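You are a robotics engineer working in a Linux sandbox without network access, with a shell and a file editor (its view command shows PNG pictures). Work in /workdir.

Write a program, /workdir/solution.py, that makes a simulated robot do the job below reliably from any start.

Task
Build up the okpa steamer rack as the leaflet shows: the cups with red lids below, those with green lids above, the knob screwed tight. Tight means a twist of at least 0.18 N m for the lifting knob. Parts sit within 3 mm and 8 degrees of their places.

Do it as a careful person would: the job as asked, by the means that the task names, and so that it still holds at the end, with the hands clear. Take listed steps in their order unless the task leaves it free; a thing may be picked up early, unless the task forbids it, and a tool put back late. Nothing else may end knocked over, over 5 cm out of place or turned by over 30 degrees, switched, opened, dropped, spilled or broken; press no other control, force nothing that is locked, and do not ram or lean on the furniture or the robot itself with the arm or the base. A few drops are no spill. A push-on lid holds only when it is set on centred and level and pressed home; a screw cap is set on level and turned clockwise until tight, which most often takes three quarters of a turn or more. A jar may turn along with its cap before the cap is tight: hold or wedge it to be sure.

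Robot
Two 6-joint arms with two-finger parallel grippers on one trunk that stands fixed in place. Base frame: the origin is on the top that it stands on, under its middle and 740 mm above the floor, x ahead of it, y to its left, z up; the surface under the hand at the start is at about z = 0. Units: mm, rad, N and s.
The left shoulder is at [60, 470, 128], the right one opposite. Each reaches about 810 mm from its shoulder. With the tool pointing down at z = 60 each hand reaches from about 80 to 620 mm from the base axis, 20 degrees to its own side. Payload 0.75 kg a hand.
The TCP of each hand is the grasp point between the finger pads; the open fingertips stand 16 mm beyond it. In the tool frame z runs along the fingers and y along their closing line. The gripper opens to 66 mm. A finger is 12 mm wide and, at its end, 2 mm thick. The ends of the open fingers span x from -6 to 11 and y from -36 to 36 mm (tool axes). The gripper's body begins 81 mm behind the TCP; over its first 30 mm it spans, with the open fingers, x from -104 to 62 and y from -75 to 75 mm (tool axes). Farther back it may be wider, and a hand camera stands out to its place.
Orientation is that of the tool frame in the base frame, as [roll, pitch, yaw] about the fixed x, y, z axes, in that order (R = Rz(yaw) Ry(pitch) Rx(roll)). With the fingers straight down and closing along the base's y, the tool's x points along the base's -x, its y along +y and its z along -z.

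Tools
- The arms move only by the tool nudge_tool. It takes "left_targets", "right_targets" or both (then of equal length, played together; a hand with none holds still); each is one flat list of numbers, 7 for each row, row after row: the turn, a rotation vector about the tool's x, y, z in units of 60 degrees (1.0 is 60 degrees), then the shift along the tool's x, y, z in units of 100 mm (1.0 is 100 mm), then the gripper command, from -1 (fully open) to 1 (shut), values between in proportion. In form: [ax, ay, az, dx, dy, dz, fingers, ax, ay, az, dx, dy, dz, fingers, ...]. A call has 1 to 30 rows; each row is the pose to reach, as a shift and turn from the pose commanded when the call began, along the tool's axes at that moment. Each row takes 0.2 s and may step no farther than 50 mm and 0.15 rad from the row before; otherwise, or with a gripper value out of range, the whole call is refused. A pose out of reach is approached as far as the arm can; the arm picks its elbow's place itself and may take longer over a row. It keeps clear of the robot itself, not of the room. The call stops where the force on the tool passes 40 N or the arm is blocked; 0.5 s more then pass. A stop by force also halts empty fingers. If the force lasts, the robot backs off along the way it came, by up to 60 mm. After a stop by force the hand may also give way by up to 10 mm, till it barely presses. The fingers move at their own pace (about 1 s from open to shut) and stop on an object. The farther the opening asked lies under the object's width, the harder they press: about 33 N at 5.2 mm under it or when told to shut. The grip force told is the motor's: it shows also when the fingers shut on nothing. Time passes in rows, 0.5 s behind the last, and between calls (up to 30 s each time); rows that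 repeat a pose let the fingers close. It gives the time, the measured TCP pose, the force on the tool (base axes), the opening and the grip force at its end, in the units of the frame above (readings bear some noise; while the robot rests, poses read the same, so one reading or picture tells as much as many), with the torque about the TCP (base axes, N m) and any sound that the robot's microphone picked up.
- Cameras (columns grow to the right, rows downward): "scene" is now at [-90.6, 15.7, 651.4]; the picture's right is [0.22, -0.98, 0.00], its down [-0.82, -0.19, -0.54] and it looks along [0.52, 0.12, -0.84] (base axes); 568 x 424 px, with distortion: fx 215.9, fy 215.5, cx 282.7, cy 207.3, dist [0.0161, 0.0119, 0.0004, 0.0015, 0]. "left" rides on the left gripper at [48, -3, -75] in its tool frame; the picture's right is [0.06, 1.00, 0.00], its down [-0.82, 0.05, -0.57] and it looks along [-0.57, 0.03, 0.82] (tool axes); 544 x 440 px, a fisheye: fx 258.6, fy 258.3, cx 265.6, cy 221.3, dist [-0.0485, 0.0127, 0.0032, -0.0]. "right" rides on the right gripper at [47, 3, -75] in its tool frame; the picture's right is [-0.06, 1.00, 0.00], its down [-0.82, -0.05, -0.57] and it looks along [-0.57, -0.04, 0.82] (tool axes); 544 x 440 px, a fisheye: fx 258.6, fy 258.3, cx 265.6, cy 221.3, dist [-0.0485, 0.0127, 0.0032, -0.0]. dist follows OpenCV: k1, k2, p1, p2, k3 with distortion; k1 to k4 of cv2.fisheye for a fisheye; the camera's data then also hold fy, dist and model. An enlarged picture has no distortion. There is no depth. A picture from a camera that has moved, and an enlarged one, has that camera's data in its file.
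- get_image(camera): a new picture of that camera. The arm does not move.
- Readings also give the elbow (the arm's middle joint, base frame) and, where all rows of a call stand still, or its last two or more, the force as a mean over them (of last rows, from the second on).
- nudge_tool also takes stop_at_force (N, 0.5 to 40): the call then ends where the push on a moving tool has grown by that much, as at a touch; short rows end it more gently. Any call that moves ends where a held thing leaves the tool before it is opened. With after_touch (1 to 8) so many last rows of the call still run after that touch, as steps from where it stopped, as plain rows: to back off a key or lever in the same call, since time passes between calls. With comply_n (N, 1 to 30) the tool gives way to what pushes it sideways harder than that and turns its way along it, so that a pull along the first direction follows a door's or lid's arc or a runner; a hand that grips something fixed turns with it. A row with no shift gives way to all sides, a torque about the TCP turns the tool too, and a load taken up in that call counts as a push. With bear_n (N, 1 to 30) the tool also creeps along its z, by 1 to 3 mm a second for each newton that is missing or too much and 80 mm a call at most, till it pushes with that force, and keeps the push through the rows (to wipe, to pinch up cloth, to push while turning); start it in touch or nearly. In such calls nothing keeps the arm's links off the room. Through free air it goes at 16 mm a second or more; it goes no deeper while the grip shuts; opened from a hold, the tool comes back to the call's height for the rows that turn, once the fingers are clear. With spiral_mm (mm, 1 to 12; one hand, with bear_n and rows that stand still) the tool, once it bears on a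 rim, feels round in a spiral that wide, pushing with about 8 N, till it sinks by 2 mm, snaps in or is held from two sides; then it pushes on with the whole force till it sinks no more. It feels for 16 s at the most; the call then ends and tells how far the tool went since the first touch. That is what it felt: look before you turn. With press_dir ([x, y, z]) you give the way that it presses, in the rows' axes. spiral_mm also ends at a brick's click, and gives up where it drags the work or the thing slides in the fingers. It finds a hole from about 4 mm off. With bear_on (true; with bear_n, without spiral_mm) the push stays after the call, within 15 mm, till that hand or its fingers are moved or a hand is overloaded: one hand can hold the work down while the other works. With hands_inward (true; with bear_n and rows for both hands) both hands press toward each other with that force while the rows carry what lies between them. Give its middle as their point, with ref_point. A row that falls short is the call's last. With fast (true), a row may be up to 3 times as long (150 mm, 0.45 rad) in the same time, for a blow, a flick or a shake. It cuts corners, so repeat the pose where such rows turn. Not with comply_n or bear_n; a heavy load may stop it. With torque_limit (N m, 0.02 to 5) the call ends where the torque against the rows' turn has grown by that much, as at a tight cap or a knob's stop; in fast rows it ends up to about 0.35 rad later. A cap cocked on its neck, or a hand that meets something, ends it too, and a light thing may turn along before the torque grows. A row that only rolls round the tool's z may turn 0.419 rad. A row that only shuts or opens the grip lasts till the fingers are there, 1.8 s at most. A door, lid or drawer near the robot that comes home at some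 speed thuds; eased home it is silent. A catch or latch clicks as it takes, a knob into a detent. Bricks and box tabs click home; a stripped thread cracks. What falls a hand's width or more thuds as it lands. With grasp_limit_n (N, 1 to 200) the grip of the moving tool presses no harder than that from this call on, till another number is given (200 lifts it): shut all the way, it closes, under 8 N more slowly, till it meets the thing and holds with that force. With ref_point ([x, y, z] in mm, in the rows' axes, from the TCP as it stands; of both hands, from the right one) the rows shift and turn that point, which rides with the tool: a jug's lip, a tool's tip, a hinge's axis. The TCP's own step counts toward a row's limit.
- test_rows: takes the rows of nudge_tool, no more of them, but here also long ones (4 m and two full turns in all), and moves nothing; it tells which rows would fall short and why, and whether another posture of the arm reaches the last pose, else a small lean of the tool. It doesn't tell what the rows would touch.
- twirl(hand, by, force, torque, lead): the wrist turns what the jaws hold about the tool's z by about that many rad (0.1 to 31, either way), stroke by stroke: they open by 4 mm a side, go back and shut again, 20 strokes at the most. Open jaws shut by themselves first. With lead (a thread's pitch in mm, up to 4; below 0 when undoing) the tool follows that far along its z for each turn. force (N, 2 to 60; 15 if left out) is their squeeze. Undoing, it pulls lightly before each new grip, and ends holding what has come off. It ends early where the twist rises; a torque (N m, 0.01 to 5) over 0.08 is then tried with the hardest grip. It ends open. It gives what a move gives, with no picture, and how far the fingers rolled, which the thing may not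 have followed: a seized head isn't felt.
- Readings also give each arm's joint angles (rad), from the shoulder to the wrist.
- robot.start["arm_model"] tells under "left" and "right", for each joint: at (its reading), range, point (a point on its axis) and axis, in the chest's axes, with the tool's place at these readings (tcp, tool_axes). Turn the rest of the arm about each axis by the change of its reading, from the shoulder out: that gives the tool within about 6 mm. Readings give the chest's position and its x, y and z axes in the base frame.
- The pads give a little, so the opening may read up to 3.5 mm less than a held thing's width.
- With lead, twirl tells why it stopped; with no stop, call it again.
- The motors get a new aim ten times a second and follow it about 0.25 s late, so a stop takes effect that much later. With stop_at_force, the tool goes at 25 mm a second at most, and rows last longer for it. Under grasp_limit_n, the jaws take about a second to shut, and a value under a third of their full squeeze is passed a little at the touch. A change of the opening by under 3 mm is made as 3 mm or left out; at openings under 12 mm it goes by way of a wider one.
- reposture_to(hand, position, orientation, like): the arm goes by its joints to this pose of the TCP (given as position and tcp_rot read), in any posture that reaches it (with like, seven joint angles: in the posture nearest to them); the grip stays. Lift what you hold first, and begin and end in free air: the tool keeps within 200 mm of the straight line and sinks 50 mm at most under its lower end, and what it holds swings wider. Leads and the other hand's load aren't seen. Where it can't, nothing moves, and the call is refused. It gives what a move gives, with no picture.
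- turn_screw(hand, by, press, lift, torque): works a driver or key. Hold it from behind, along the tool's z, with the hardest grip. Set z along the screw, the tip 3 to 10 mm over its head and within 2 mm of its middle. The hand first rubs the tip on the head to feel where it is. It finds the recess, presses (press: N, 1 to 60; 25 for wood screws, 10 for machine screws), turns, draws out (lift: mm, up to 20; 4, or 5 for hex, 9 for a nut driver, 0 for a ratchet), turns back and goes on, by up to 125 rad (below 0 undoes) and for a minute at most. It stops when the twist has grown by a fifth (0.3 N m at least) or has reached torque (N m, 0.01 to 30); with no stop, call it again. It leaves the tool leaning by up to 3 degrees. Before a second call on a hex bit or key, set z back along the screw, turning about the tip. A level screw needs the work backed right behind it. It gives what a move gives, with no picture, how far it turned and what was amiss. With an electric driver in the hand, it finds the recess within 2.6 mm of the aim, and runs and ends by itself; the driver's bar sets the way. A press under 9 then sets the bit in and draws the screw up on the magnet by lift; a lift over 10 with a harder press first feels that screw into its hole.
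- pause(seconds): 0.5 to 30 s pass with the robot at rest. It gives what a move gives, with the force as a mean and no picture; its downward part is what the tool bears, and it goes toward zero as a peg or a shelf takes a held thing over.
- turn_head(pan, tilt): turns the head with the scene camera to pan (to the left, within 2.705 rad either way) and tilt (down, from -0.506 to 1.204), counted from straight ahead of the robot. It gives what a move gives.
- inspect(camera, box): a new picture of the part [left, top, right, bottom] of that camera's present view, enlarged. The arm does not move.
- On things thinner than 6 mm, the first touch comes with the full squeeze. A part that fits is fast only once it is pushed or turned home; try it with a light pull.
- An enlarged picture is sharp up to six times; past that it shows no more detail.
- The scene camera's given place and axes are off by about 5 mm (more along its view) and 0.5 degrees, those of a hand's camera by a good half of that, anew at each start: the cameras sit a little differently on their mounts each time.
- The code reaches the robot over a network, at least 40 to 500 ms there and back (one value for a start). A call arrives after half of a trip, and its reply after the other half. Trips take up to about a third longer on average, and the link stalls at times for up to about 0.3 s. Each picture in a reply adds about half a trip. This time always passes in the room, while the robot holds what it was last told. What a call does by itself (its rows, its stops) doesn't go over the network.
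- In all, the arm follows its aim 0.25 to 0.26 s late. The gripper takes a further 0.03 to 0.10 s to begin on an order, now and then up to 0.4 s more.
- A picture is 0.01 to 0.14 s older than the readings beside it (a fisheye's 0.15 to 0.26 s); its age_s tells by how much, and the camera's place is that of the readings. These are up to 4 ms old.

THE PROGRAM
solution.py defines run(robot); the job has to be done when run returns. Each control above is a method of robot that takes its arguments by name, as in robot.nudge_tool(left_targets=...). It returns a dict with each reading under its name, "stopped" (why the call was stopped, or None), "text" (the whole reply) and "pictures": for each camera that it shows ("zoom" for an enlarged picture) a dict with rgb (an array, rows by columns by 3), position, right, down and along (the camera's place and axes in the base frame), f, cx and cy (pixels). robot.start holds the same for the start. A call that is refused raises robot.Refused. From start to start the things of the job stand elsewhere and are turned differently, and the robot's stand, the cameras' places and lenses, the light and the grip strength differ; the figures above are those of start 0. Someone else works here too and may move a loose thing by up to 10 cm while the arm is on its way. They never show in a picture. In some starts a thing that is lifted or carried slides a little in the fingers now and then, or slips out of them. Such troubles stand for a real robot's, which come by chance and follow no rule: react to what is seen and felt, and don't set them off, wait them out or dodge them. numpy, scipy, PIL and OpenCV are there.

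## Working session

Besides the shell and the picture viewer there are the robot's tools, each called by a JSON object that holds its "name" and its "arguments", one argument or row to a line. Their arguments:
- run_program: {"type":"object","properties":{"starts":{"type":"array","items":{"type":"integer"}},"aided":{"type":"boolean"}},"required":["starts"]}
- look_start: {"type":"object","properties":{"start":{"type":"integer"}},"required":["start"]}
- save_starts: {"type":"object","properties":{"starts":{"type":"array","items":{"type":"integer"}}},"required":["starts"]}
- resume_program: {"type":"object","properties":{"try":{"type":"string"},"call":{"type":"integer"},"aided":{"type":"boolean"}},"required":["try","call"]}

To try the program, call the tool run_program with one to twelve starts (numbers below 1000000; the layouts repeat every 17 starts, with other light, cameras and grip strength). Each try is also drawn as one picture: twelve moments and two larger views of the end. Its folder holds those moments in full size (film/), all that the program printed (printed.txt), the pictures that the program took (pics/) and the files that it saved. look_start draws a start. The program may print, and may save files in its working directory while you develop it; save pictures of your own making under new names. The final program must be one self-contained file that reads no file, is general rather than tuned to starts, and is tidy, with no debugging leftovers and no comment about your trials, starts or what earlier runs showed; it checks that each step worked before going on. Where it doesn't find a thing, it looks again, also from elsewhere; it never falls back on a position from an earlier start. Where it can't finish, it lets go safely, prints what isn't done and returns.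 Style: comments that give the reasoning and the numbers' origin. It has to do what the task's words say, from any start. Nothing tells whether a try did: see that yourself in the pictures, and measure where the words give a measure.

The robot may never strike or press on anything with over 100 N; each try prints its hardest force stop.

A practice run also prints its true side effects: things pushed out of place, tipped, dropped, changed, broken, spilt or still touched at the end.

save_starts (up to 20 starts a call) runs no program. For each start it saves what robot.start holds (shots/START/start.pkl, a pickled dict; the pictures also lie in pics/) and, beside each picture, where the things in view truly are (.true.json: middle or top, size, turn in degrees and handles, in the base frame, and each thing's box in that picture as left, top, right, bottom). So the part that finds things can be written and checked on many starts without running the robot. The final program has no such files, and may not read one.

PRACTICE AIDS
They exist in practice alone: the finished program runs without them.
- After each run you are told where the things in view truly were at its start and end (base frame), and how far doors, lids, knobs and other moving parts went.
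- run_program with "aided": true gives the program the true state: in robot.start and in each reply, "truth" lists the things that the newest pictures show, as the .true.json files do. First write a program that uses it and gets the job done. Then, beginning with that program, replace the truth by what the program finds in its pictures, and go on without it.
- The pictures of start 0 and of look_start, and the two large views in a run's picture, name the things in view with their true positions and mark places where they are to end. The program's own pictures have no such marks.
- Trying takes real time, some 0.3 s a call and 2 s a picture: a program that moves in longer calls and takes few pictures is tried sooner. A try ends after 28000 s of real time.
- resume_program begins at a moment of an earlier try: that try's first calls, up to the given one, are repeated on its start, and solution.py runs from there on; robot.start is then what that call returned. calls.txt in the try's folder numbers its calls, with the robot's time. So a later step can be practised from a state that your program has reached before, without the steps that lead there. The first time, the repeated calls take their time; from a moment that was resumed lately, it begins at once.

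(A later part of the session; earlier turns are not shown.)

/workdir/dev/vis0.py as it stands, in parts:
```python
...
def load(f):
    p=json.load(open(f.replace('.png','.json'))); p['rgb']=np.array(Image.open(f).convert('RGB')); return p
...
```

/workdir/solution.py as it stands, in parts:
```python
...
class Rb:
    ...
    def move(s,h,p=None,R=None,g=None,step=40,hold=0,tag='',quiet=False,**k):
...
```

View /tmp/a.png

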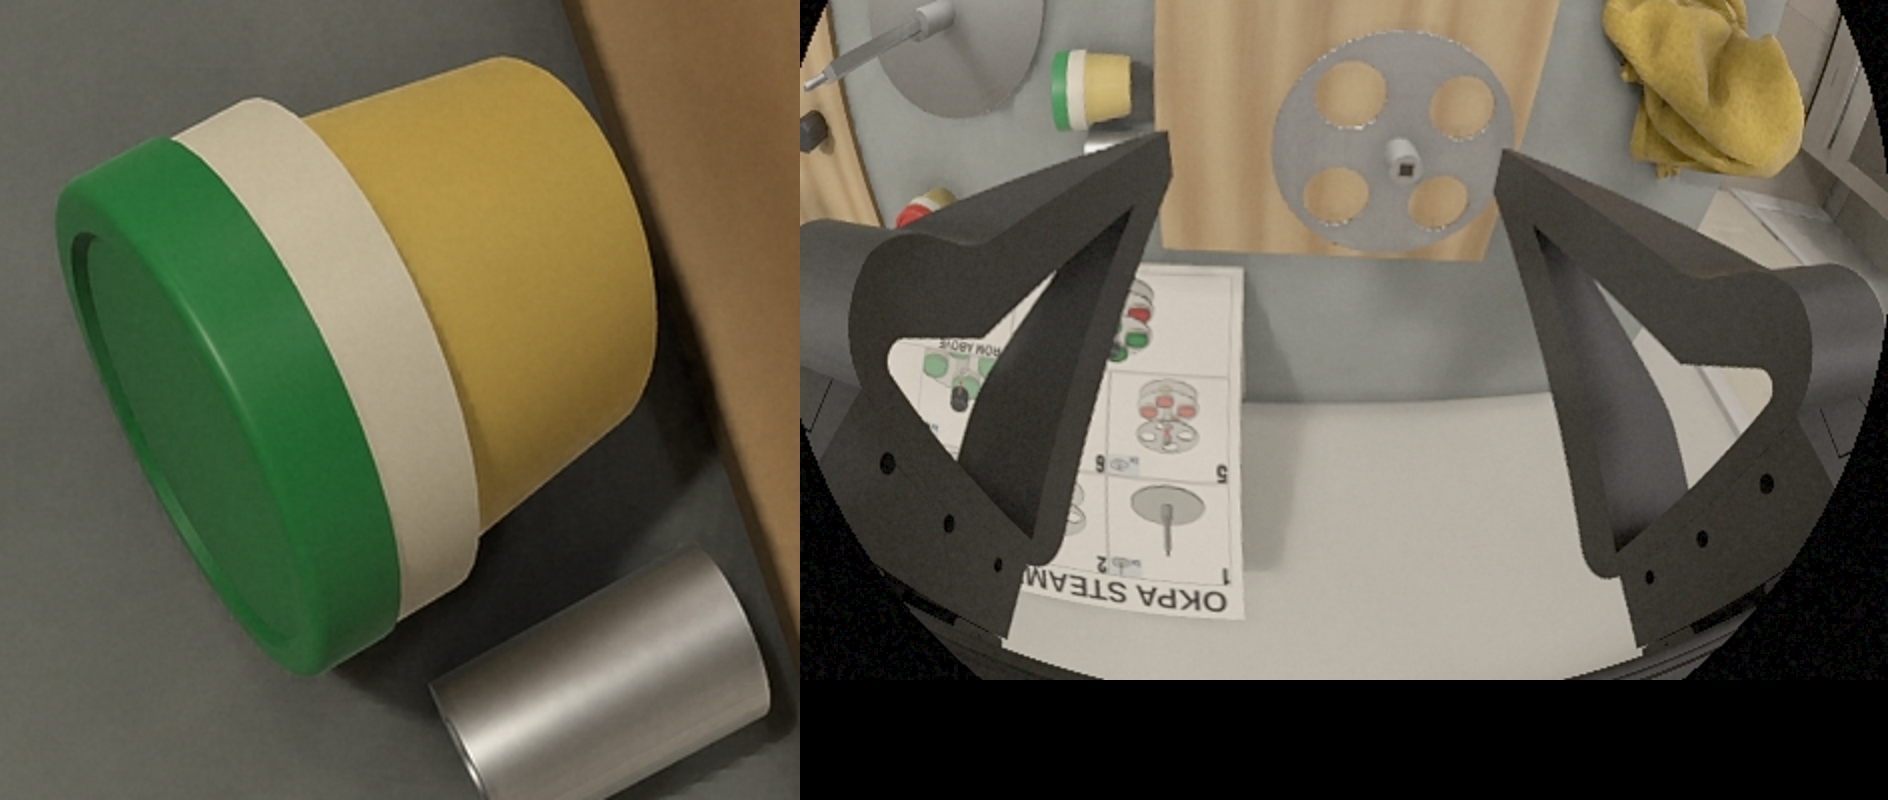

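```bash
mkdir -p /workdir/src && cd /workdir/src && cat > a_geometry.py <<'E'
"""Builds up the okpa steamer rack: tier, red cups, sleeve, tier, green cups, knob.

The arms are too soft and their readings too far off to work blind, so all
places come from pictures, by fitting the parts' outlines to the edges seen:

1. The scene camera finds the parts. Its frame, levelled to the table, is the world.
2. Each hand looks at those parts from several postures, which calibrates its arm.
3. Each part is measured again before it is gripped, once more in the fingers
   over its place, and a last time after it is let go.

Units are mm, rad, N and s. A pose is a 4 x 4 matrix. A part's own frame lies
in the middle of its underside, with z up its axis.
"""
import itertools

import cv2
import numpy as np
from numpy.linalg import inv, norm
from scipy.optimize import least_squares
from scipy.spatial import ConvexHull
from scipy.spatial.transform import Rotation

DEG = np.pi / 180
X, Y, Z = np.eye(3)


class Trouble(Exception):
    """A step did not work; the text says what was seen or felt."""


# ---------------------------------------------------------------- geometry

def pose(at=(0, 0, 0), turn=(0, 0, 0)):
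    """Poses from places and rotation vectors; leading dimensions broadcast."""
    at, turn = np.broadcast_arrays(np.asarray(at, float), np.asarray(turn, float))
    m = np.zeros(at.shape[:-1] + (4, 4))
    m[..., :3, :3] = Rotation.from_rotvec(turn.reshape(-1, 3).copy()).as_matrix().reshape(at.shape + (3,))
    m[..., :3, 3] = at
    m[..., 3, 3] = 1
    return m


def about(axis, angle):
    return pose(turn=np.multiply.outer(angle, axis))


def lifted(m, height):
    return pose(height * Z) @ m


def place(m, points):
    """Points of the frame m, in the frame that m is given in."""
    return points @ np.swapaxes(m[..., :3, :3], -1, -2) + m[..., None, :3, 3]


def gap(a, b):
    """Shift and turn (six numbers, world axes) that take pose a to pose b."""
    return np.r_[b[:3, 3] - a[:3, 3], Rotation.from_matrix(b[:3, :3] @ a[:3, :3].T).as_rotvec()]


def moved(m, step):
    """The inverse of gap: moved(a, gap(a, b)) is b."""
    return pose(m[:3, 3] + step[:3], step[3:]) @ pose(-m[:3, 3]) @ m


def heading(m):
    return np.arctan2(m[1, 0], m[0, 0])


def tilt(m):
    return np.arccos(np.clip(m[2, 2], -1, 1))


def unit(v):
    return v / (norm(v, axis=-1, keepdims=True) + 1e-12)


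def wrap(angle, period=2 * np.pi):
    return (angle + period / 2) % period - period / 2


def ramp(value, low, high):
    return np.clip((value - low) / (high - low), 0, 1)


E
cat > b_shapes.py <<'E'
# ------------------------------------------------------------------ shapes

# What lies on the inner side of an edge. A colour tells an outline from the
# shadows and parallel edges near it; bare metal mirrors and can be any shade.
METAL, WHITE, YELLOW, DARK, RED, GREEN = range(6)


def ring(radius, z, x=0.0, y=0.0):
    """Points and tangents of a level circle."""
    count = int(12 * np.sqrt(radius))
    a = (np.arange(count) + .5) * 2 * np.pi / count
    out = np.c_[np.cos(a), np.sin(a), 0 * a]
    return radius * out + (x, y, z), np.cross(Z, out)


def line(a, b):
    """Points and tangents of a straight edge."""
    a, b = np.array(a, float), np.array(b, float)
    count = int(1.7 * np.sqrt(norm(b - a)))
    share = (np.arange(count)[:, None] + .5) / count
    return a + share * (b - a), np.tile(unit(b - a), (count, 1))


class Shape:
    """A turned part, as the cameras see it and as it stands in the way.

    profiles: runs of (radius, z, colour of the face that follows), drawn upward.
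    marks: further edges. solids: further cones (z0, r0, z1, r1, holes).
    """

    def __init__(self, profiles, marks=(), solids=()):
        self.marks = list(marks)
        self.faces = [(a, b) for run in profiles for a, b in zip(run, run[1:]) if b[1] > a[1]]
        self.cones = [(a[1], a[0], b[1], b[0], ()) for a, b in self.faces] + list(solids)
        self.height = max(c[2] for c in self.cones)
        self.radius = max(max(c[1], c[3]) for c in self.cones)
        rims = []
        for run in profiles:
            for before, (r, z, colour), after in zip(run, run[1:], run[2:]):
                points, tangents = ring(r, z)
                out = np.cross(tangents, Z)
                back, on = (unit((v[0] - r) * out + (v[1] - z) * Z) for v in (before, after))
                rims.append((points, tangents, back, on, np.tile([before[2], colour], (len(out), 1))))
        self.rims = [np.concatenate(column) for column in zip(*rims)]
        self.skin = np.vstack([ring(r, z)[0][::3] for z0, r0, z1, r1, _ in self.cones
                               for r, z in ((r0, z0), (r1, z1))])

    def edges(self, eye):
        """Points, tangents, inward directions and colours of the edges that show from eye."""
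        points, tangents, back, on, colours = self.rims
        facing = np.c_[(np.cross(back, tangents) * (eye - points)).sum(1),
                       (np.cross(tangents, on) * (eye - points)).sum(1)] > 0
        # A crease within one colour is too faint to use, except on metal.
        shows = facing.any(1) & ~(facing.all(1) & (colours[:, 0] == colours[:, 1]) & (colours[:, 0] != METAL))
        seen = np.where(facing, colours, -1)
        inward = np.where(seen[:, :1] >= seen[:, 1:], back, on)
        found = [(points[shows], tangents[shows], inward[shows], seen.max(1)[shows])]
        for (r0, z0, colour), (r1, z1, _) in self.faces:
            grazing = (r0 + (r1 - r0) * (eye[2] - z0) / (z1 - z0)) / (norm(eye[:2]) + 1e-9)
            if z1 - z0 > 3 and abs(grazing) < 1:
                for side in (-1, 1):
                    a = np.arctan2(eye[1], eye[0]) + side * np.arccos(grazing)
                    out = np.array([np.cos(a), np.sin(a), 0])
                    p, t = line(r0 * out + z0 * Z, r1 * out + z1 * Z)
                    found.append((p, t, 0 * p - out, np.full(len(p), colour)))
        found += [(p, t, t, np.full(len(p), METAL)) for p, t in self.marks]
        return [np.concatenate(column) for column in zip(*found)]

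    def hides(self, points, eye):
        """Which points the part hides from eye. It is shrunk by 0.3 mm, so as to keep its own outline."""
        ray = unit(eye - points)
        rise = np.where(abs(ray[:, 2]) < 1e-6, 1e-6, ray[:, 2])
        hidden = np.zeros(len(points), bool)
        for z0, r0, z1, r1, holes in self.cones:
            ends = np.sort((np.array([[z0 + .1], [z1 - .1]]) - points[:, 2]) / rise, axis=0)
            ends = np.clip(ends, .3, norm(eye - points, axis=1))
            slope = (r1 - r0) / (z1 - z0)
            wide, widens = r0 - .3 + slope * (points[:, 2] - z0), slope * rise
            a = (ray[:, :2] ** 2).sum(1) - widens ** 2
            b = (points[:, :2] * ray[:, :2]).sum(1) - wide * widens
            for t in (*ends, np.clip(-b / np.maximum(a, 1e-9), *ends)):
                at = points[:, :2] + t[:, None] * ray[:, :2]
                inside = (ends[1] > ends[0]) & (norm(at, axis=1) < wide + t * widens)
                for x, y, r in holes:
                    inside &= norm(at - (x, y), axis=1) > r + .3
                hidden |= inside
        return hidden

    def distance(self, points):
        """How far points lie outside the part, holes counted as filled."""
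        r, z = np.hypot(points[..., 0], points[..., 1]), points[..., 2]
        least = np.inf
        for z0, r0, z1, r1, _ in self.cones:
            side, end = r - np.interp(z, (z0, z1), (r0, r1)), np.maximum(z0 - z, z - z1)
            outside = np.hypot(np.maximum(side, 0), np.maximum(end, 0))
            least = np.minimum(least, outside + np.minimum(np.maximum(side, end), 0))
        return least


class Block:
    """A convex piece of the robot, given by cross sections (z, x from, x to, y from, y to)."""

    def __init__(self, *sections, spacing=14):
        corners = np.array([[(x0, y0, z), (x0, y1, z), (x1, y1, z), (x1, y0, z)]
                            for z, x0, x1, y0, y1 in sections], float)
        self.planes = np.unique(ConvexHull(corners.reshape(-1, 3)).equations.round(6), axis=0)

        def between(a, b):
            return np.linspace(a, b, int(norm(b - a, axis=-1).max() / spacing) + 2)

        self.skin = np.vstack([between(loop[i - 1], loop[i])[1:] for a, b in zip(corners, corners[1:])
                               for loop in between(a, b) for i in range(4)])

    def hides(self, points, eye):
        """As Shape.hides, but grown by 1.5 mm, so that the piece's own outline isn't taken for a part's."""
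        normals, offsets = self.planes[:, :3], self.planes[:, 3] - 1.5
        at_eye = normals @ eye + offsets
        if at_eye.max() < 10:       # the camera's own housing
            return np.zeros(len(points), bool)
        at_point = points @ normals.T + offsets
        crossing = at_point / (at_point - at_eye + 1e-9)
        enters = np.where(at_eye < at_point, crossing, 0).max(1)
        leaves = np.where(at_eye >= at_point, crossing, 1).min(1)
        return np.maximum(enters, 0) < np.minimum(leaves, 1)


class Thing:
    """A shape at a pose. After a fit, support is the share of its outline that was seen to match."""

    def __init__(self, shape, at, kind=None):
        self.shape, self.pose, self.kind = shape, at, kind
        self.support = self.shown = 0.0

    @property
    def middle(self):
        return self.pose[:3, 3] + self.pose[:3, 2] * self.shape.height / 2


# The parts' sizes, as measured in enlarged pictures. The heights of the stack
# follow from them: collar 44, then tier 30, sleeve 40, tier 30, and the stud.
PLATE, COLLAR, ROD_TOP, STUD_TOP = 3.0, 44.0, 144.0, 159.0
CUP_SHOULDER = 30.0             # a cup hangs in its hole by this step
BOARD = 9.0                     # the thickness of the wooden boards that parts may stand on
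HOLES = [(58.3 * np.cos(a), 58.3 * np.sin(a), 25.1) for a in np.array([45, 135, 225, 315]) * DEG]
SQUARE = np.array([(1, 1), (-1, 1), (-1, -1), (1, -1)])


def cup_shape(lid):
    return Shape([[(0, 0, YELLOW), (20.6, 0, YELLOW), (24.7, CUP_SHOULDER, WHITE), (27.6, CUP_SHOULDER, WHITE),
                   (28.4, 41, lid), (28.5, 51, lid), (27.5, 52, lid), (0, 52, lid)]])


SHAPES = {
    'stand': Shape([[(12, 4.5, METAL), (12, COLLAR, METAL), (0, COLLAR, METAL)],
                    [(3, ROD_TOP, METAL), (3, STUD_TOP - 1, METAL), (2, STUD_TOP, METAL)]],
                   marks=[ring(90, 4.5)] + [line((*5 * c, COLLAR), (*5 * c, 138)) for c in SQUARE],
                   solids=[(0, 90, 4.5, 90, ()), (COLLAR, 5.3, ROD_TOP - 3, 5.3, ())]),
    'tier': Shape([[(12, PLATE, METAL), (12, 30, METAL), (0, 30, METAL)]],
                  marks=[ring(93, PLATE)] + [ring(r, PLATE, x, y) for x, y, r in HOLES]
                  + [line((*5.25 * SQUARE[i - 1], 30), (*5.25 * SQUARE[i], 30)) for i in range(4)],
                  solids=[(0, 93, PLATE, 93, HOLES)]),
    'red cup': cup_shape(RED),
    'green cup': cup_shape(GREEN),
    'sleeve': Shape([[(0, 0, METAL), (13, 0, METAL), (13, 40, METAL), (0, 40, METAL)]],
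                    marks=[ring(7.5, 0), ring(7.5, 40)]),
    'knob': Shape([[(0, 0, DARK), (17.3, 0, DARK), (17.3, 27, DARK), (16.3, 28, DARK), (0, 28, DARK)]]),
}


E
cat > c_vision.py <<'E'
# ------------------------------------------------------------------ vision

class View:
    """A picture with its camera's pose, and the pieces of the robot that were in the way."""

    def __init__(self, picture, at, blockers=()):
        self.rgb, self.pose, self.blockers = picture['rgb'], at, list(blockers)
        self.focal = np.array([picture['f'], picture.get('fy', picture['f'])])
        self.centre = np.array([picture['cx'], picture['cy']])
        self.model, self.dist = picture.get('model'), picture.get('dist')
        smooth = cv2.GaussianBlur(self.rgb.astype(np.float32), (0, 0), .7)
        self.tone = 20 * np.sqrt(smooth + 10)       # evens out the grain between dark and bright
        # Shares of the brightness don't depend on the light. Red minus green reads
        # 0.47 on a red lid, -0.31 on a green one and under 0.1 on all else; green
        # minus blue reads 0.18 on a cup's body and 0.1 on wood.
        r, g, b = np.moveaxis(smooth, -1, 0)
        total = r + g + b + 30
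        warm = (r - g) / total
        self.colours = {RED: ramp(warm, .15, .35), GREEN: ramp(-warm, .08, .24), DARK: -1.5 * np.log(total),
                        YELLOW: ramp((g - b) / total, .11, .16) * (warm > -.03)}
        self.fields = {}

    def pixels(self, points):
        p = place(inv(self.pose), points)
        if self.model == 'fisheye':
            off = np.hypot(p[..., 0], p[..., 1]) + 1e-9
            angle = np.arctan2(off, p[..., 2])
            u = p[..., :2] * (angle * np.polyval([*self.dist[::-1], 1], angle ** 2) / off)[..., None]
        else:
            u = p[..., :2] / np.maximum(p[..., 2:], 1)
            if self.model:
                k1, k2, p1, p2, k3 = self.dist
                x, y, rr = u[..., 0], u[..., 1], (u ** 2).sum(-1)
                u = u * np.polyval([k3, k2, k1, 1], rr)[..., None] + np.stack(
                    [2 * p1 * x * y + p2 * (rr + 2 * x * x), 2 * p2 * x * y + p1 * (rr + 2 * y * y)], -1)
        return u * self.focal + self.centre

    def covers(self, uv):
        inside = ((uv > 3) & (uv < np.array(self.rgb.shape[1::-1]) - 4)).all(-1)
        if self.model == 'fisheye':     # its picture is round
            inside &= norm(uv - self.centre, axis=-1) < .48 * self.rgb.shape[1]
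        return inside

    def outline(self, thing, others=None):
        """The thing's visible edges: points, pixels, outward normals, colours, and their share of all.

        Without others only the thing's own body counts as hiding it.
        """
        eye = self.pose[:3, 3]
        own = inv(thing.pose)
        points, tangents, inward, colours = thing.shape.edges(place(own, eye)[0])
        keep = ~thing.shape.hides(points, place(own, eye)[0])
        whole = max(keep.sum(), 1)
        points, tangents, inward = (place(thing.pose, p) for p in (points, points + .1 * tangents, points + .1 * inward))
        uv = self.pixels(points)
        if others is not None:
            keep &= self.covers(uv)
            for other in (*others, *self.blockers):
                if other is not thing and keep.any():
                    back = inv(other.pose)
                    keep[keep] = ~other.shape.hides(place(back, points[keep]), place(back, eye)[0])
        normals = unit(self.pixels(tangents) - uv)[:, ::-1] * (1, -1)
        normals[((self.pixels(inward) - uv) * normals).sum(1) > 0] *= -1
        return points[keep], uv[keep], normals[keep], colours[keep], keep.sum() / whole

    def crossings(self, uv, normals, colours, span):
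        """Offsets and weights of the four best edges within span pixels along each normal."""
        steps = np.arange(-span - 2, span + 2.1, .5)
        along = normals[:, None, ::-1] * (1, -1)

        def profile(image, aside):
            grid = (uv[:, None] + steps[:, None] * normals[:, None] + aside * along).astype(np.float32)
            return cv2.remap(image, grid, None, cv2.INTER_CUBIC, borderMode=cv2.BORDER_REPLICATE)

        tone = np.mean([profile(self.tone, aside) for aside in (-1.5, 0, 1.5)], axis=0)
        slope = norm(tone[:, 2:] - tone[:, :-2], axis=2)
        left, mid, right = slope[:, 2:-4], slope[:, 3:-3], slope[:, 4:-2]
        # The grain makes slopes of about 2; stronger edges count more, up to a point.
        weights = ((mid >= left) & (mid > right)) * np.sqrt(ramp(mid, 2.5, 20))
        offsets = steps[4:-4] + .25 * (left - right) / np.minimum(left - 2 * mid + right, -1e-6)
        for colour in set(colours) & set(self.colours):
            share = profile(self.colours[colour], 0)[colours == colour]
            weights[colours == colour] *= ramp(share[:, :-8] - share[:, 8:], .1, .5)
        best = np.argsort(-weights, axis=1)[:, :4]
        return np.take_along_axis(offsets, best, 1), np.take_along_axis(weights, best, 1)

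    def field(self, colour):
        """The edges' directions as vectors of length up to 1; with doubled angles where their sign is unknown."""
        if colour not in self.fields:
            image = self.colours.get(colour, self.tone)
            gx, gy = (cv2.Sobel(image, cv2.CV_32F, *order) / 8 for order in ((1, 0), (0, 1)))
            if colour in self.colours:
                field = -np.dstack([gx, gy]) / np.sqrt(gx * gx + gy * gy + .06 ** 2)[..., None]
            else:
                xx, xy, yy = (cv2.GaussianBlur((a * b).sum(2), (0, 0), .8) for a, b in ((gx, gx), (gx, gy), (gy, gy)))
                field = np.dstack([xx - yy, 2 * xy]) / (xx + yy + 3 ** 2)[..., None]
            self.fields[colour] = cv2.GaussianBlur(field, (0, 0), .6)
        return self.fields[colour]

    def slide(self, uv, normals, colours, span):
        """Slides an outline over the picture by up to span pixels: the best score (up to 1) and its shift."""
        scores = np.zeros((2 * span + 1,) * 2, np.float32)
        doubled = np.c_[normals[:, 0] ** 2 - normals[:, 1] ** 2, 2 * normals.prod(1)].astype(np.float32)
        rows, columns = self.rgb.shape[:2]
        for (u, v), normal, axis, colour in zip(np.rint(uv).astype(int) - span, normals.astype(np.float32), doubled, colours):
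            patch = self.field(max(colour, WHITE))[max(v, 0):max(v + len(scores), 0), max(u, 0):max(u + len(scores), 0)]
            if patch.size:
                a, b = normal if colour in self.colours else axis
                scores[max(-v, 0):rows - v, max(-u, 0):columns - u] += a * patch[..., 0] + b * patch[..., 1]
        v, u = np.unravel_index(scores.argmax(), scores.shape)
        return scores[v, u] / max(len(uv), 1), np.array([u, v]) - span


class Freedom:
    """Lets some things and views move together in a fit, by about spread: shift and turn in the axes of pivot."""

    def __init__(self, members, pivot, spread):
        self.members, self.pivot, self.spread = members, pivot, np.array(spread, float)


def alone(thing, shift, turn, rise=None, spin=None):
    """The freedom of a single thing in world axes; rise and spin are for z where they differ."""
    rise, spin = shift if rise is None else rise, turn if spin is None else spin
    return Freedom([thing], pose(thing.middle), [shift, shift, rise, turn, turn, spin])


def fit(views, things, freedoms, others=(), span=8):
    """Moves what is free until the things' outlines lie on the edges in the views.

    Each outline point is drawn to the edges near it, at first to all within span
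    pixels and at last only to those within one. Returns the covariance of the
    freedoms and leaves each thing's support and shown share with it.
    """
    spread = np.concatenate([f.spread for f in freedoms])
    used = np.zeros(len(spread))            # in units of spread, so the prior is the identity
    knowledge = np.eye(len(spread))
    for reach in [span] + [s for s in (12, 8, 5, 3) if s < span] + [3]:
        slopes, offsets, weights, owners = [], [], [], []
        for thing in things:
            thing.support = thing.shown = 0.0
            for view in views:
                points, uv, normals, colours, shown = view.outline(thing, (*things, *others))
                if len(points) == 0:
                    continue
                thing.shown = max(thing.shown, shown)
                pull = np.stack([((view.pixels(points + .01 * axis) - uv) * normals).sum(1) / .01
                                 for axis in (X, Y, Z)], 1)
                slopes.append(np.hstack([
                    ((thing in f.members) - (view in f.members)) * part @ f.pivot[:3, :3]
                    for f in freedoms for part in (pull, np.cross(points - f.pivot[:3, 3], pull))]) * spread)
                offset, weight = view.crossings(uv, normals, colours, reach)
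                offsets.append(offset)
                weights.append(weight)
                owners += [thing] * len(points)
        if not owners:
            break
        slopes, offsets, weights = np.vstack(slopes), np.vstack(offsets), np.vstack(weights)
        step = np.zeros(len(spread))
        for blur in np.geomspace(reach / 2, max(reach / 6, .7), 10):
            near = weights * np.exp(-.5 * ((offsets - (slopes @ step)[:, None]) / blur) ** 2)
            near /= (near.sum(1, keepdims=True) + .15) * (2 * blur) ** 2     # 0.15: the edge may be missing
            knowledge = slopes.T @ (slopes * near.sum(1)[:, None]) + np.eye(len(spread))
            step = np.linalg.solve(knowledge, slopes.T @ (near * offsets).sum(1) - used)
        used += step
        for f, change in zip(freedoms, (step * spread).reshape(-1, 6)):
            change = f.pivot @ pose(change[:3], change[3:]) @ inv(f.pivot)
            for member in f.members:
                member.pose = change @ member.pose
        matched = ((abs(offsets - (slopes @ step)[:, None]) < 1.3) & (weights > .2)).any(1)
        for thing in set(owners):
            thing.support = matched[[owner is thing for owner in owners]].mean()
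    return inv(knowledge) * np.outer(spread, spread)


TABLE = np.array([[-60, -640], [600, 760]])     # the part of the table that is searched: all that the arms reach
GRAIN = 1.25                                    # mm of table per pixel of a plan view


def plan_view(views):
    """Joins views taken from one point into one that looks straight down; level circles stay circles in it."""
    eye = views[0].pose[:3, 3]
    rows, columns = ((TABLE[1] - TABLE[0]) / GRAIN).astype(int)
    v, u = np.mgrid[:rows, :columns]
    ground = np.dstack([TABLE[1, 0] - GRAIN * v, TABLE[1, 1] - GRAIN * u, 0 * u])
    total, weight = np.zeros((rows, columns, 3)), np.full((rows, columns, 1), 1e-9)
    for view in views:
        uv = view.pixels(ground)
        margin = np.minimum(uv, np.array(view.rgb.shape[1::-1]) - uv).min(2)
        share = (view.covers(uv) * ramp(margin, 0, 30))[..., None]       # feathered, so seams make no edges
        total += share * cv2.remap(view.rgb, uv.astype(np.float32), None, cv2.INTER_CUBIC)
        weight += share
    at = pose(eye)
    at[:3, :3] = np.array([-Y, -X, -Z]).T
    cy, cx = (TABLE[1] - eye[:2]) / GRAIN
    return View({'rgb': total / weight, 'f': eye[2] / GRAIN, 'cx': cx, 'cy': cy}, at, views[0].blockers)


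E
cat > d_arm.py <<'E'
# -------------------------------------------------------------------- arms

# The chain of robot.start['arm_model']: each joint's place in the link before it, and its axis.
LINKS = [((0, 0, 0), Z), ((0, 0, 0), Y), ((59.5, 0, 300), Y), ((0, 0, 200), Z), ((0, 0, 100), Y), ((0, 0, 199.7), Z)]
JOINT_RANGE = np.array([[-3.054, -1.815, .035, -3.054, -1.833, -3.054], [3.054, 1.222, 3.107, 3.054, 2.199, 3.054]])
UPPER_ARM, FOREARM, HAND = np.hypot(59.5, 300), 300.0, 199.7
ELBOW_SET = np.arctan2(59.5, 300)
OPEN = 66.0

# How far a joint's command has to lead it against friction and weight, when it
# moves down (first row) or up in angle. Each arm refines these as it goes.
LEAD = np.array([[-.3, -1.7, -.9, -.2, -.4, -.3], [.3, 0, .3, .2, .4, .3]]) * DEG

# The robot's pieces, as (link, block), measured in pictures. The last link's frame is the tool's.
BODY = [(1, Block((60, -25, 25, -35, 35), (310, -25, 25, -35, 35), spacing=70)),
        (2, Block((-40, -35, 35, -50, 50), (300, -25, 25, -35, 35), spacing=50)),
        (5, Block((-230, -30, 30, -40, 40), (-96, -28, 28, -30, 30), spacing=30)),     # wrist
        (5, Block((-96, -33, 30, -76, 76), (-72, -24, 18, -76, 76))),                  # the fingers' rail
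        (5, Block((-93, 20, 63, -10, 10), (-72, 42, 63, -10, 10))),                    # hand camera
        (5, Block((-130, -110, -25, -21, 21), (-88, -110, -62, -21, 21)))]             # block on the other side
FINGER = [Block((16, -6, 6, 0, 2), (-38, -26, 26, 0, 19), spacing=6), Block((-38, -28, 28, 0, 24), (-72, -20, 20, 0, 26))]

# What may be off about an arm, and by about how much (see the task's notes on readings and cameras):
# the joints' zeros, the place and lean of its foot, the place and turn of its camera on the hand.
DOUBT = np.r_[[3 * DEG] * 6, 8, 8, 4, .5 * DEG, .5 * DEG, 1e-6, [2.5] * 3, [.3 * DEG] * 3]


def chain(foot, q):
    """The frames of the six links for joint angles q (..., 6)."""
    frames = [foot]
    for i, (at, axis) in enumerate(LINKS):
        frames.append(frames[-1] @ pose(at, np.multiply.outer(q[..., i], axis)))
    return frames[1:]


def solve(foot, tool):
    """Joint angles for tool poses, elbow up and wrist bent forward; NaN where they are out of reach."""
    tool = inv(foot) @ tool
    x, y, z = np.moveaxis(tool[..., :3, 3] - HAND * tool[..., :3, 2], -1, 0)
    bend = (x * x + y * y + z * z - UPPER_ARM ** 2 - FOREARM ** 2) / (2 * UPPER_ARM * FOREARM)
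    bend = np.arccos(np.where(abs(bend) < 1, bend, np.nan))
    waist = np.arctan2(y, x)
    lean = np.arctan2(np.hypot(x, y), z) - np.arctan2(FOREARM * np.sin(bend), UPPER_ARM + FOREARM * np.cos(bend))
    r = about(Y, -np.nan_to_num(lean + bend)) @ about(Z, -waist) @ tool
    return np.stack([waist, lean - ELBOW_SET, bend + ELBOW_SET, np.arctan2(r[..., 1, 2], r[..., 0, 2]),
                     np.arccos(np.clip(r[..., 2, 2], -1, 1)), np.arctan2(r[..., 2, 1], -r[..., 2, 0])], -1)


def camera_pose(picture):
    m = pose(picture['position'])
    m[:3, :3] = Rotation.from_matrix(np.array([picture['right'], picture['down'], picture['along']]).T).as_matrix()
    return m


class Arm:
    """One arm, worked in joint angles, with its friction and its calibration allowed for."""

    def __init__(self, robot, name):
        self.robot, self.name = robot, name
        self.side = 1 if name == 'left' else -1
        self.mirror = np.array([-self.side, 1, 1, -self.side, 1, -self.side])
        self.foot = pose((60, 470 * self.side, 128))
        self.note(robot.start)
        self.mount = inv(self.nominal(self.q)) @ camera_pose(robot.start['pictures'][name])
        self.mount[:3, 3] = 47.5, -3 * self.side, -75
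        self.errors, self.sightings = np.zeros(len(DOUBT)), []
        self.lead, self.rising = LEAD.copy(), np.ones(6, bool)
        self.command = None         # the commanded joint angles, while they are known
        self.opening = OPEN
        self.load = None            # the part in the fingers

    def note(self, reply):
        self.reply = reply
        self.q = np.delete(reply[self.name + '_joint angles'], 2) * self.mirror     # the third reading is a dummy
        self.width = reply[self.name + '_grip_width']

    def nominal(self, q):
        return chain(self.foot, q)[-1]

    def frames(self, q, errors=None):
        """Where the links truly are at the readings q."""
        errors = self.errors if errors is None else errors
        return chain(self.foot @ pose(errors[6:9], errors[9:12]), q + errors[:6])

    def tool(self, q=None):
        return self.frames(self.q if q is None else q)[-1]

    def joints(self, tool):
        """The readings at which the tool truly has these poses."""
        return solve(self.foot @ pose(self.errors[6:9], self.errors[9:12]), tool) - self.errors[:6]

    def eye(self, q, errors=None):
        errors = self.errors if errors is None else errors
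        return self.frames(q, errors)[-1] @ pose(errors[12:15], errors[15:18]) @ self.mount

    def pieces(self, q, width):
        frames = self.frames(q)
        jaws = [frames[-1] @ about(Z, turn) @ pose(width / 2 * Y) for turn in (0, np.pi)]
        return [Thing(block, jaw) for jaw in jaws for block in FINGER] + [Thing(block, frames[i]) for i, block in BODY]

    def learn(self, seen, covariance):
        """Adds a camera pose, found from known things at the present readings, and solves the calibration anew."""
        unmodelled = np.diag([.8] * 3 + [.12 * DEG] * 3) ** 2
        self.sightings.append((self.q, seen, inv(np.linalg.cholesky(covariance + unmodelled))))

        def misfit(scaled):
            return np.concatenate([scaled] + [weigh @ gap(self.eye(q, scaled * DOUBT), camera)
                                              for q, camera, weigh in self.sightings])

        self.errors = least_squares(misfit, self.errors / DOUBT, loss='soft_l1', f_scale=2.5).x * DOUBT

    def resume(self):
        """Rows count from the commanded pose, which can't be read; this sets it to a known one close by."""
        self.command = self.q + self.lead.mean(0)
        tool = self.nominal(self.command)
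        self.note(self.robot.reposture_to(
            hand=self.name, position=tool[:3, 3].tolist(),
            orientation=Rotation.from_matrix(tool[:3, :3]).as_euler('xyz').tolist(),
            like=np.insert(self.command * self.mirror, 2, 0).tolist()))

    def send(self, commands, **options):
        """Plays commanded joint angles as rows, with rows put in between where the steps are too long."""
        poses = [self.nominal(self.command)]
        for before, after in zip([self.command, *commands], commands):
            step = gap(poses[-1], self.nominal(after))
            count = int(max(norm(step[:3]) / 46, norm(step[3:]) / .14)) + 1
            poses += list(self.nominal(np.linspace(before, after, count + 1)[1:]))
        for first in range(0, len(poses) - 1, 22):      # 22 rows stay under half a turn
            steps = [gap(np.eye(4), inv(poses[first]) @ m) for m in poses[first + 1:first + 23]]
            rows = [[*step[3:] / (60 * DEG), *step[:3] / 100, 1 - 2 * self.opening / OPEN] for step in steps]
            self.note(self.robot.nudge_tool(**{self.name + '_targets': np.ravel(rows).tolist()}, **options))
            if self.reply['stopped'] or 'out of reach' in self.reply['text']:
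                self.command = None
                raise Trouble(f"the {self.name} arm stopped short: {self.reply['stopped'] or 'out of reach'}")
        self.command = commands[-1]

    def follow(self, path, rest=2, free=True, **options):
        """Takes the readings through path. Each command leads its joint the way that it has to go.

        In free air what a joint then lacks is its friction, and is kept for the next move.
        """
        if self.command is None:
            self.resume()
        commands, last = [self.command], self.q
        for q in path:
            going = abs(q - last) > .06 * DEG       # a reading's steps are 0.088 degrees
            self.rising = np.where(going, q > last, self.rising)
            commands.append(np.where(going, q + np.where(self.rising, *self.lead[::-1]), commands[-1]))
            last = np.where(going, q, last)
        driven = last != self.q
        self.send(commands[1:] + commands[-1:] * rest, **options)
        if free:
            way = self.rising.astype(int), np.arange(6)
            lead = np.clip(self.command - self.q, LEAD[way] - 1.5 * DEG, LEAD[way] + 1.5 * DEG)
            self.lead[way] = np.where(driven, lead, self.lead[way])

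    def settle(self, q, within=1.0, tries=4):
        """Creeps up on the readings q until the tool is within so many mm."""
        for _ in range(tries):
            miss = gap(self.tool(), self.tool(q))
            if norm(miss[:3]) < within and norm(miss[3:]) < .4 * DEG * within:
                return
            self.follow([q])

    def line(self, goal, stride=25):
        """The readings along a straight way from the present pose to goal."""
        start = self.tool()
        step = gap(start, goal)
        count = int(max(norm(step[:3]), norm(step[3:]) * 300) / stride) + 1
        path = self.joints(np.array([moved(start, step * (i + 1) / count) for i in range(count)]))
        if not ((path > JOINT_RANGE[0]) & (path < JOINT_RANGE[1])).all():
            raise Trouble(f'the {self.name} arm does not reach')
        return path

    def arc(self, q, stride=40):
        """The readings along a way straight in the joints, easing in and out."""
        stops = self.nominal(np.linspace(self.q, q, 8))
        steps = np.array([gap(a, b) for a, b in zip(stops, stops[1:])])
        count = int(7 * max(norm(steps[:, :3], axis=1).max(), 300 * norm(steps[:, 3:], axis=1).max()) / stride) + 1
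        share = np.cumsum([.5] + [1] * (count - 1) + [.5]) / count
        return self.q + share[:, None] * (q - self.q)

    def grip(self, opening, force=200):
        self.opening = opening
        self.follow([self.q], rest=0, free=False, grasp_limit_n=force)


E
cd /workdir && cat > dev/build.py <<'E'
"""python3 dev/build.py [driver.py ...] -> solution.py (and dev/core.py without driver)"""
import glob,sys
core=''.join(open(f).read() for f in sorted(glob.glob('/workdir/src/*.py')))
open('/workdir/dev/core.py','w').write(core)
open('/workdir/solution.py','w').write(core.rstrip('\n')+'\n'+''.join('\n\n'+open(f).read() for f in sys.argv[1:]))
E
cat > dev/dbg.py <<'E'
def overlay(view,things,others=(),sc=2,crop=True):
    im=cv2.resize(np.clip(view.rgb,0,255).astype(np.uint8),None,fx=sc,fy=sc,interpolation=cv2.INTER_CUBIC)
    im=(255*(im/255.)**.8).astype(np.uint8)
    for t in things:
        P,uv,n,c,sh=view.outline(t,(*things,*others))
        if not len(uv): continue
        o,w=view.crossings(uv,n,c,3); ok=((abs(o)<1.3)&(w>.2)).any(1)
        for u,k in zip(uv,ok):
            cv2.circle(im,tuple(int(a) for a in ((u+.5)*sc-.5)*16),18,(0,255,255) if k else (255,0,255),-1,cv2.LINE_AA,4)
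    return im
def savepic(name,im): cv2.imwrite(name,im[...,::-1],[cv2.IMWRITE_JPEG_QUALITY,90] if name.endswith('jpg') else [])
def P(m): return '[%s | tilt %.2f,%.2f hd %.1f]'%(np.round(m[:3,3],1),np.degrees(m[0,2]),np.degrees(m[1,2]),np.degrees(heading(m)))
np.set_printoptions(precision=2,suppress=True,linewidth=200)
E
cat > dev/x4.py <<'E'
import pickle
DOWN=about(Y,np.pi)
def run(robot):
    D={'start':robot.start,'tiles':[],'looks':[],'steps':[]}
    arms=[Arm(robot,n) for n in('left','right')]
    def at(a,az,r,z,lean,roll):
        return pose(a.foot[:3,3]*(1,1,0))@about(Z,-a.side*az*DEG)@pose((r,0,z))@about(Y,-lean*DEG)@DOWN@about(Z,roll*DEG)
    try:
        for a in arms:
            a.follow(a.arc(a.joints(at(a,0,270,260,0,0))),rest=3)
        r=robot.get_image(camera='scene'); D['full']=r; D['park']=[a.q for a in arms]
        full=View(r['pictures']['scene'],camera_pose(r['pictures']['scene']))
        xs=np.linspace(*TABLE[:,0],3); ys=np.linspace(*TABLE[:,1],5)
        for i in range(2):
            for j in range(4):
                uv=full.pixels(np.array(list(itertools.product(xs[i:i+2],ys[j:j+2],[0.]))))
                box=np.clip(np.r_[uv.min(0)-4,uv.max(0)+4],0,[568,424]*2)
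                D['tiles'].append(robot.inspect(camera='scene',box=[int(v) for v in box])['pictures']['zoom'])
        for a in arms:
            for k,v in enumerate([(10,300,230,0,0),(5,380,170,10,80),(30,330,220,-10,-90),(58,440,240,5,0),(60,450,230,35,0),(62,440,235,0,110),(55,420,240,15,-100),(85,330,170,0,0),(70,230,170,-10,60),(20,250,150,25,0)]):
                q=a.joints(at(a,*v))
                a.follow(a.arc(q),rest=3); q1=a.q
                r=robot.get_image(camera=a.name)
                a.note(robot.pause(seconds=.5))
                D['looks'].append((a.name,q,a.command,q1,a.q,r))
                print(a.name,k,'miss',(q1-q)/DEG,'creep',(a.q-q1)/DEG)
            a.follow(a.arc(a.joints(at(a,0,270,260,0,0))),rest=3)
    finally:
        pickle.dump(D,open('data.pkl','wb'))
E
python3 dev/build.py dev/dbg.py dev/x4.py && python3 - <<'E'
import sys; sys.path.insert(0,'/workdir/dev')
from core import *
import pickle,time
class R: start=pickle.load(open('/workdir/shots/3/start.pkl','rb'))
for n in('left','right'):
    a=Arm(R,n); print(a.tool()[:3,3],R.start[n+'_position'],a.joints(a.tool())-a.q, a.mount.round(3))
    t=time.time(); p=a.pieces(a.q,66); print(sum(len(x.shape.skin) for x in p),[len(x.shape.skin) for x in p],time.time()-t)
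E
```

```text
[335.19972072 116.72115273 263.25218891] [335.0, 116.6, 263.3] [-1.11022302e-16 -2.22044605e-16  4.44089210e-16 -5.75926838e-18
  0.00000000e+00  1.11022302e-16] [[ 5.90e-02 -8.16e-01 -5.75e-01  4.75e+01]
 [ 9.98e-01  4.80e-02  3.50e-02 -3.00e+00]
 [-0.00e+00 -5.76e-01  8.18e-01 -7.50e+01]
 [ 0.00e+00  0.00e+00  0.00e+00  1.00e+00]]
872 [196, 48, 196, 48, 30, 66, 62, 92, 40, 94] 0.00017213821411132812
[ 291.35543229 -201.81061499  296.23830972] [291.5, -201.8, 296.5] [-1.11022302e-16  1.24900090e-16 -4.44089210e-16  2.11914026e-17
  0.00000000e+00 -1.11022302e-16] [[-6.20e-02 -8.16e-01 -5.75e-01  4.75e+01]
 [ 9.98e-01 -5.10e-02 -3.50e-02  3.00e+00]
 [-1.00e-03 -5.76e-01  8.17e-01 -7.50e+01]
 [ 0.00e+00  0.00e+00  0.00e+00  1.00e+00]]
872 [196, 48, 196, 48, 30, 66, 62, 92, 40, 94] 0.0001430511474609375
```

{"name": "run_program", "arguments": {
  "starts": [20],
  "aided": true
}}

```text
start 20: the program ran to its end; ended at 128 s after 79 calls; force stops 0; side effects: none; picture: runs/006_start20/film.png
truly, at the start (base frame, mm): steamer stand middle [311.0, 136.0, 80.0], turned 25.0 degrees; steamer tier middle [418.0, 490.0, 24.0], turned -90.0 degrees; red okpa cup middle [211.0, 587.0, 35.0], turned 1.0 degrees; red okpa cup middle [259.0, -102.0, 35.0], turned -155.0 degrees; red okpa cup middle [101.0, 317.0, 26.0], turned -3.0 degrees; red okpa cup middle [489.0, 88.0, 26.0], turned 173.0 degrees; steamer tier middle [443.0, -281.0, 24.0], turned 174.0 degrees; green okpa cup middle [132.0, -242.0, 26.0], turned 129.0 degrees; green okpa cup middle [213.0, 450.0, 35.0], turned 58.0 degrees; green okpa cup middle [103.0, -23.0, 26.0], turned 113.0 degrees; green okpa cup middle [373.0, 270.0, 25.0], turned -179.0 degrees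; spacer sleeve middle [426.0, 279.0, 13.0], turned 0.0 degrees; lifting knob middle [393.0, -60.0, 23.0], turned 149.0 degrees; right cup board middle [360.0, -150.0, 5.0], turned -90.0 degrees; steamer leaflet middle [639.0, 170.0, 133.0], turned -89.0 degrees; left cup board middle [360.0, 450.0, 5.0], turned -90.0 degrees
truly, at the end (base frame, mm): steamer stand middle [311.0, 136.0, 80.0], turned 25.0 degrees; steamer tier middle [418.0, 490.0, 24.0], turned -90.0 degrees; red okpa cup middle [211.0, 587.0, 35.0], turned 1.0 degrees; red okpa cup middle [259.0, -102.0, 35.0], turned -155.0 degrees; red okpa cup middle [101.0, 317.0, 26.0], turned -3.0 degrees; red okpa cup middle [489.0, 88.0, 26.0], turned 173.0 degrees; steamer tier middle [443.0, -281.0, 24.0], turned 174.0 degrees; green okpa cup middle [132.0, -242.0, 26.0], turned 129.0 degrees; green okpa cup middle [213.0, 450.0, 35.0], turned 58.0 degrees; green okpa cup middle [103.0, -23.0, 26.0], turned 113.0 degrees; green okpa cup middle [373.0, 270.0, 25.0], turned -179.0 degrees; spacer sleeve middle [426.0, 279.0, 13.0], turned 0.0 degrees; lifting knob middle [393.0, -60.0, 23.0], turned 149.0 degrees; left cup board middle [360.0, 450.0, 5.0], turned -90.0 degrees; yellow t-shirt middle [300.0, 744.0, 35.0], its own corners (two of the hem, then the upper outer ends) [[295.0, 663.0, 2.0], [277.0, 739.0, 1.0], [398.0, 760.0, 1.0], [227.0, 683.0, 3.0]], the middle of its top edge [353.0, 836.0, 2.0], 17% lying open; right cup board middle [360.0, -150.0, 5.0], turned -90.0 degrees
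left 0 miss [-0.2   0.04  0.21  0.11 -0.11  0.29] creep [0. 0. 0. 0. 0. 0.]
left 1 miss [ 0.19 -0.05  0.2  -0.17 -0.32  0.1 ] creep [0.   0.   0.11 0.   0.   0.  ]
left 2 miss [-0.08  0.06 -0.11  0.17  0.04 -0.01] creep [0.   0.   0.   0.   0.11 0.  ]
left 3 miss [ 0.02  0.37 -0.24  0.11 -0.09 -0.17] creep [0.   0.06 0.   0.   0.06 0.  ]
left 4 miss [ 0.01  0.38 -0.18  0.11  0.44  0.11] creep [-0.11  0.    0.    0.    0.    0.  ]
left 5 miss [ 0.29 -0.38  0.67 -0.11 -0.16 -0.11] creep [-0.11  0.   -0.11  0.    0.    0.  ]
left 6 miss [-0.   -0.1   0.21 -0.17 -0.32  0.08] creep [0.11 0.   0.   0.   0.   0.  ]
left 7 miss [-0.03 -0.04 -0.41 -0.    0.3   0.11] creep [-0.06  0.    0.11  0.    0.    0.  ]
left 8 miss [-0.02 -0.32  0.02  0.11  0.06 -0.18] creep [0.   0.   0.11 0.   0.   0.  ]
left 9 miss [-0.11 -0.74  0.33  0.11  0.34 -0.17] creep [ 0.    0.    0.    0.   -0.11  0.  ]
right 0 miss [ 0.43  0.04  0.38  0.17 -0.51  0.4 ] creep [0. 0. 0. 0. 0. 0.]
right 1 miss [ 0.1  -0.05 -0.32 -0.17  0.25 -0.07] creep [ 0.    0.    0.11  0.   -0.06  0.  ]
right 2 miss [-0.09  0.29 -0.34 -0.   -0.07  0.22] creep [0.   0.   0.   0.   0.11 0.  ]
right 3 miss [-0.07  0.37 -0.24  0.11  0.25  0.  ] creep [ 0.    0.   -0.11  0.    0.    0.  ]
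right 4 miss [-0.01  0.38 -0.24 -0.   -0.01  0.17] creep [ 0.   -0.06  0.    0.    0.    0.  ]
right 5 miss [-0.12 -0.55  0.56 -0.    0.01 -0.28] creep [0. 0. 0. 0. 0. 0.]
right 6 miss [ 0.   -0.1   0.09 -0.11 -0.21  0.02] creep [ 0.   -0.11  0.11  0.    0.    0.  ]
right 7 miss [ 0.08 -0.04 -0.29 -0.11  0.41 -0.  ] creep [0.   0.   0.11 0.   0.   0.  ]
right 8 miss [ 0.02 -0.43  0.02  0.11 -0.11  0.1 ] creep [0. 0. 0. 0. 0. 0.]
right 9 miss [-0.18 -0.34  0.33 -0.11 -0.06 -0.29] creep [ 0.   -0.11  0.06  0.    0.    0.  ]
```

```bash
cd /workdir && python3 - <<'E'
import re
s=open('src/c_vision.py').read()
a=s.index('    def slide(self'); b=s.index('class Freedom')
s=s[:a]+'''    def slide(self, uv, normals, colours, span):
        """Slides an outline over the picture by up to span pixels: the best score (up to 1) and its shift."""
        if len(uv) == 0:
            return 0.0, np.zeros(2)
        uv = np.rint(uv).astype(int)
        corner, size = uv.min(0), np.ptp(uv, axis=0) + 1
        doubled = np.c_[normals[:, 0] ** 2 - normals[:, 1] ** 2, 2 * normals.prod(1)]
        colours = np.maximum(colours, WHITE)        # white and metal edges have no sign
        scores = 0
        for colour in set(colours):
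            these = colours == colour
            stencil = np.zeros((size[1], size[0], 2), np.float32)
            np.add.at(stencil, tuple((uv - corner)[these].T[::-1]), (doubled if colour == WHITE else normals)[these])
            patch = cv2.warpAffine(self.field(colour), np.c_[np.eye(2), span - corner], (size + 2 * span).tolist(),
                                   flags=cv2.INTER_NEAREST)
            scores = scores + cv2.matchTemplate(patch, stencil, cv2.TM_CCORR)
        v, u = np.unravel_index(scores.argmax(), scores.shape)
        return scores[v, u] / len(uv), np.array([u, v]) - span


'''+s[b:]
open('src/c_vision.py','w').write(s)
E
python3 dev/build.py dev/dbg.py dev/x4.py; cat > dev/t1.py <<'E'
from core import *
exec(open('/workdir/dev/dbg.py').read())
import pickle,time
D=pickle.load(open('runs/006_start20/data.pkl','rb'))
t=time.time()
tiles=[View(p,camera_pose(p)) for p in D['tiles']]
print([(p['rgb'].shape,p['f']) for p in D['tiles']])
plan=plan_view(tiles); print(time.time()-t)
f=plan.field(WHITE); m=norm(f,axis=2)
savepic('/tmp/a.png',np.vstack([np.clip(plan.rgb,0,255).astype(np.uint8),np.dstack([m*255]*3).astype(np.uint8)]))
E
python3 dev/t1.py
```

```text
[((421, 568, 3), 574.4), ((421, 568, 3), 661.9), ((421, 568, 3), 716.8), ((421, 568, 3), 750.4), ((421, 568, 3), 949.0), ((421, 568, 3), 1018.7), ((421, 568, 3), 1048.0), ((421, 568, 3), 969.7)]
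0.6586520671844482
```

View /tmp/a.png

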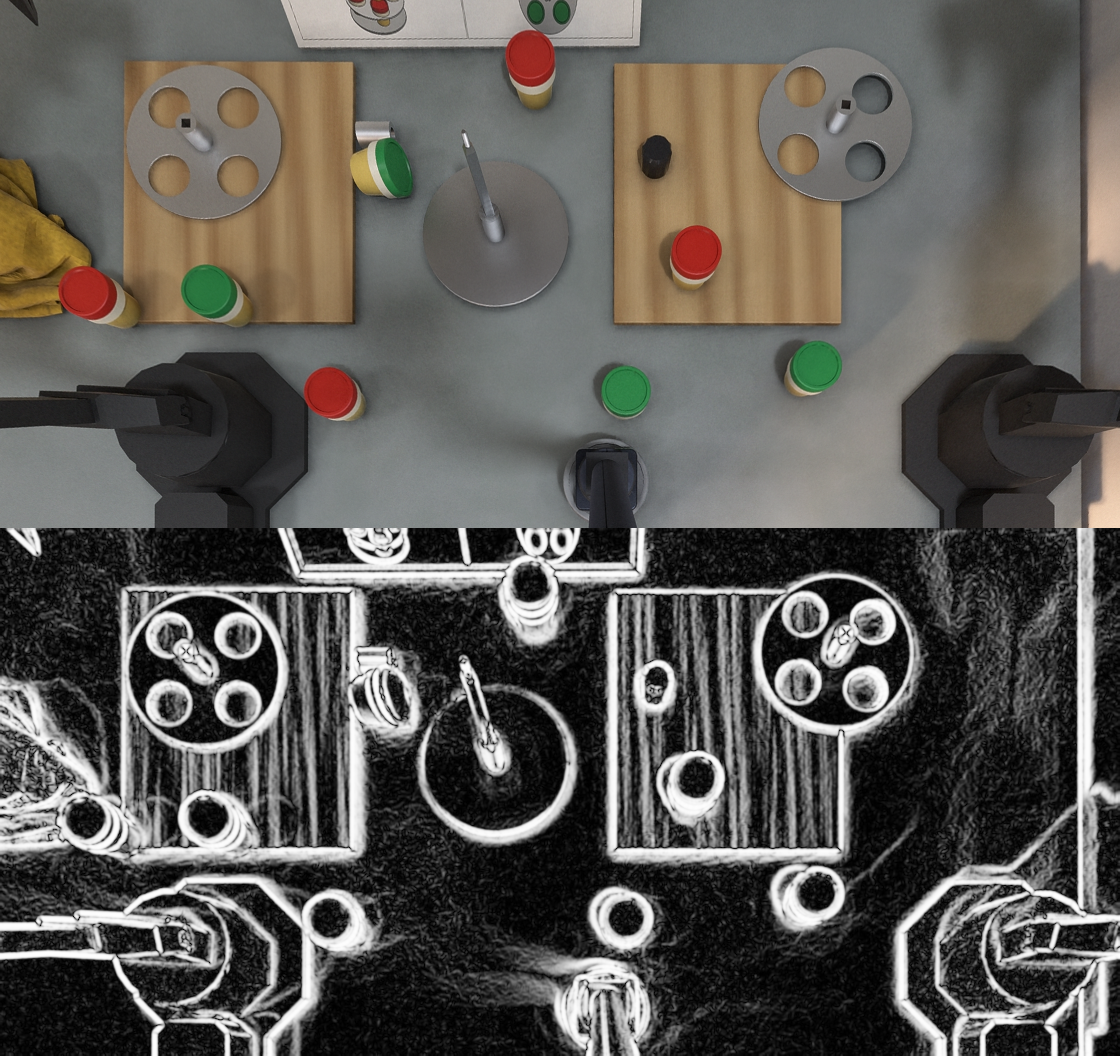

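```bash
cd /workdir && sed -i "/print(a.name,k,'miss'/d" dev/x4.py && python3 dev/build.py dev/dbg.py dev/x4.py
```

```text
(no output)
```

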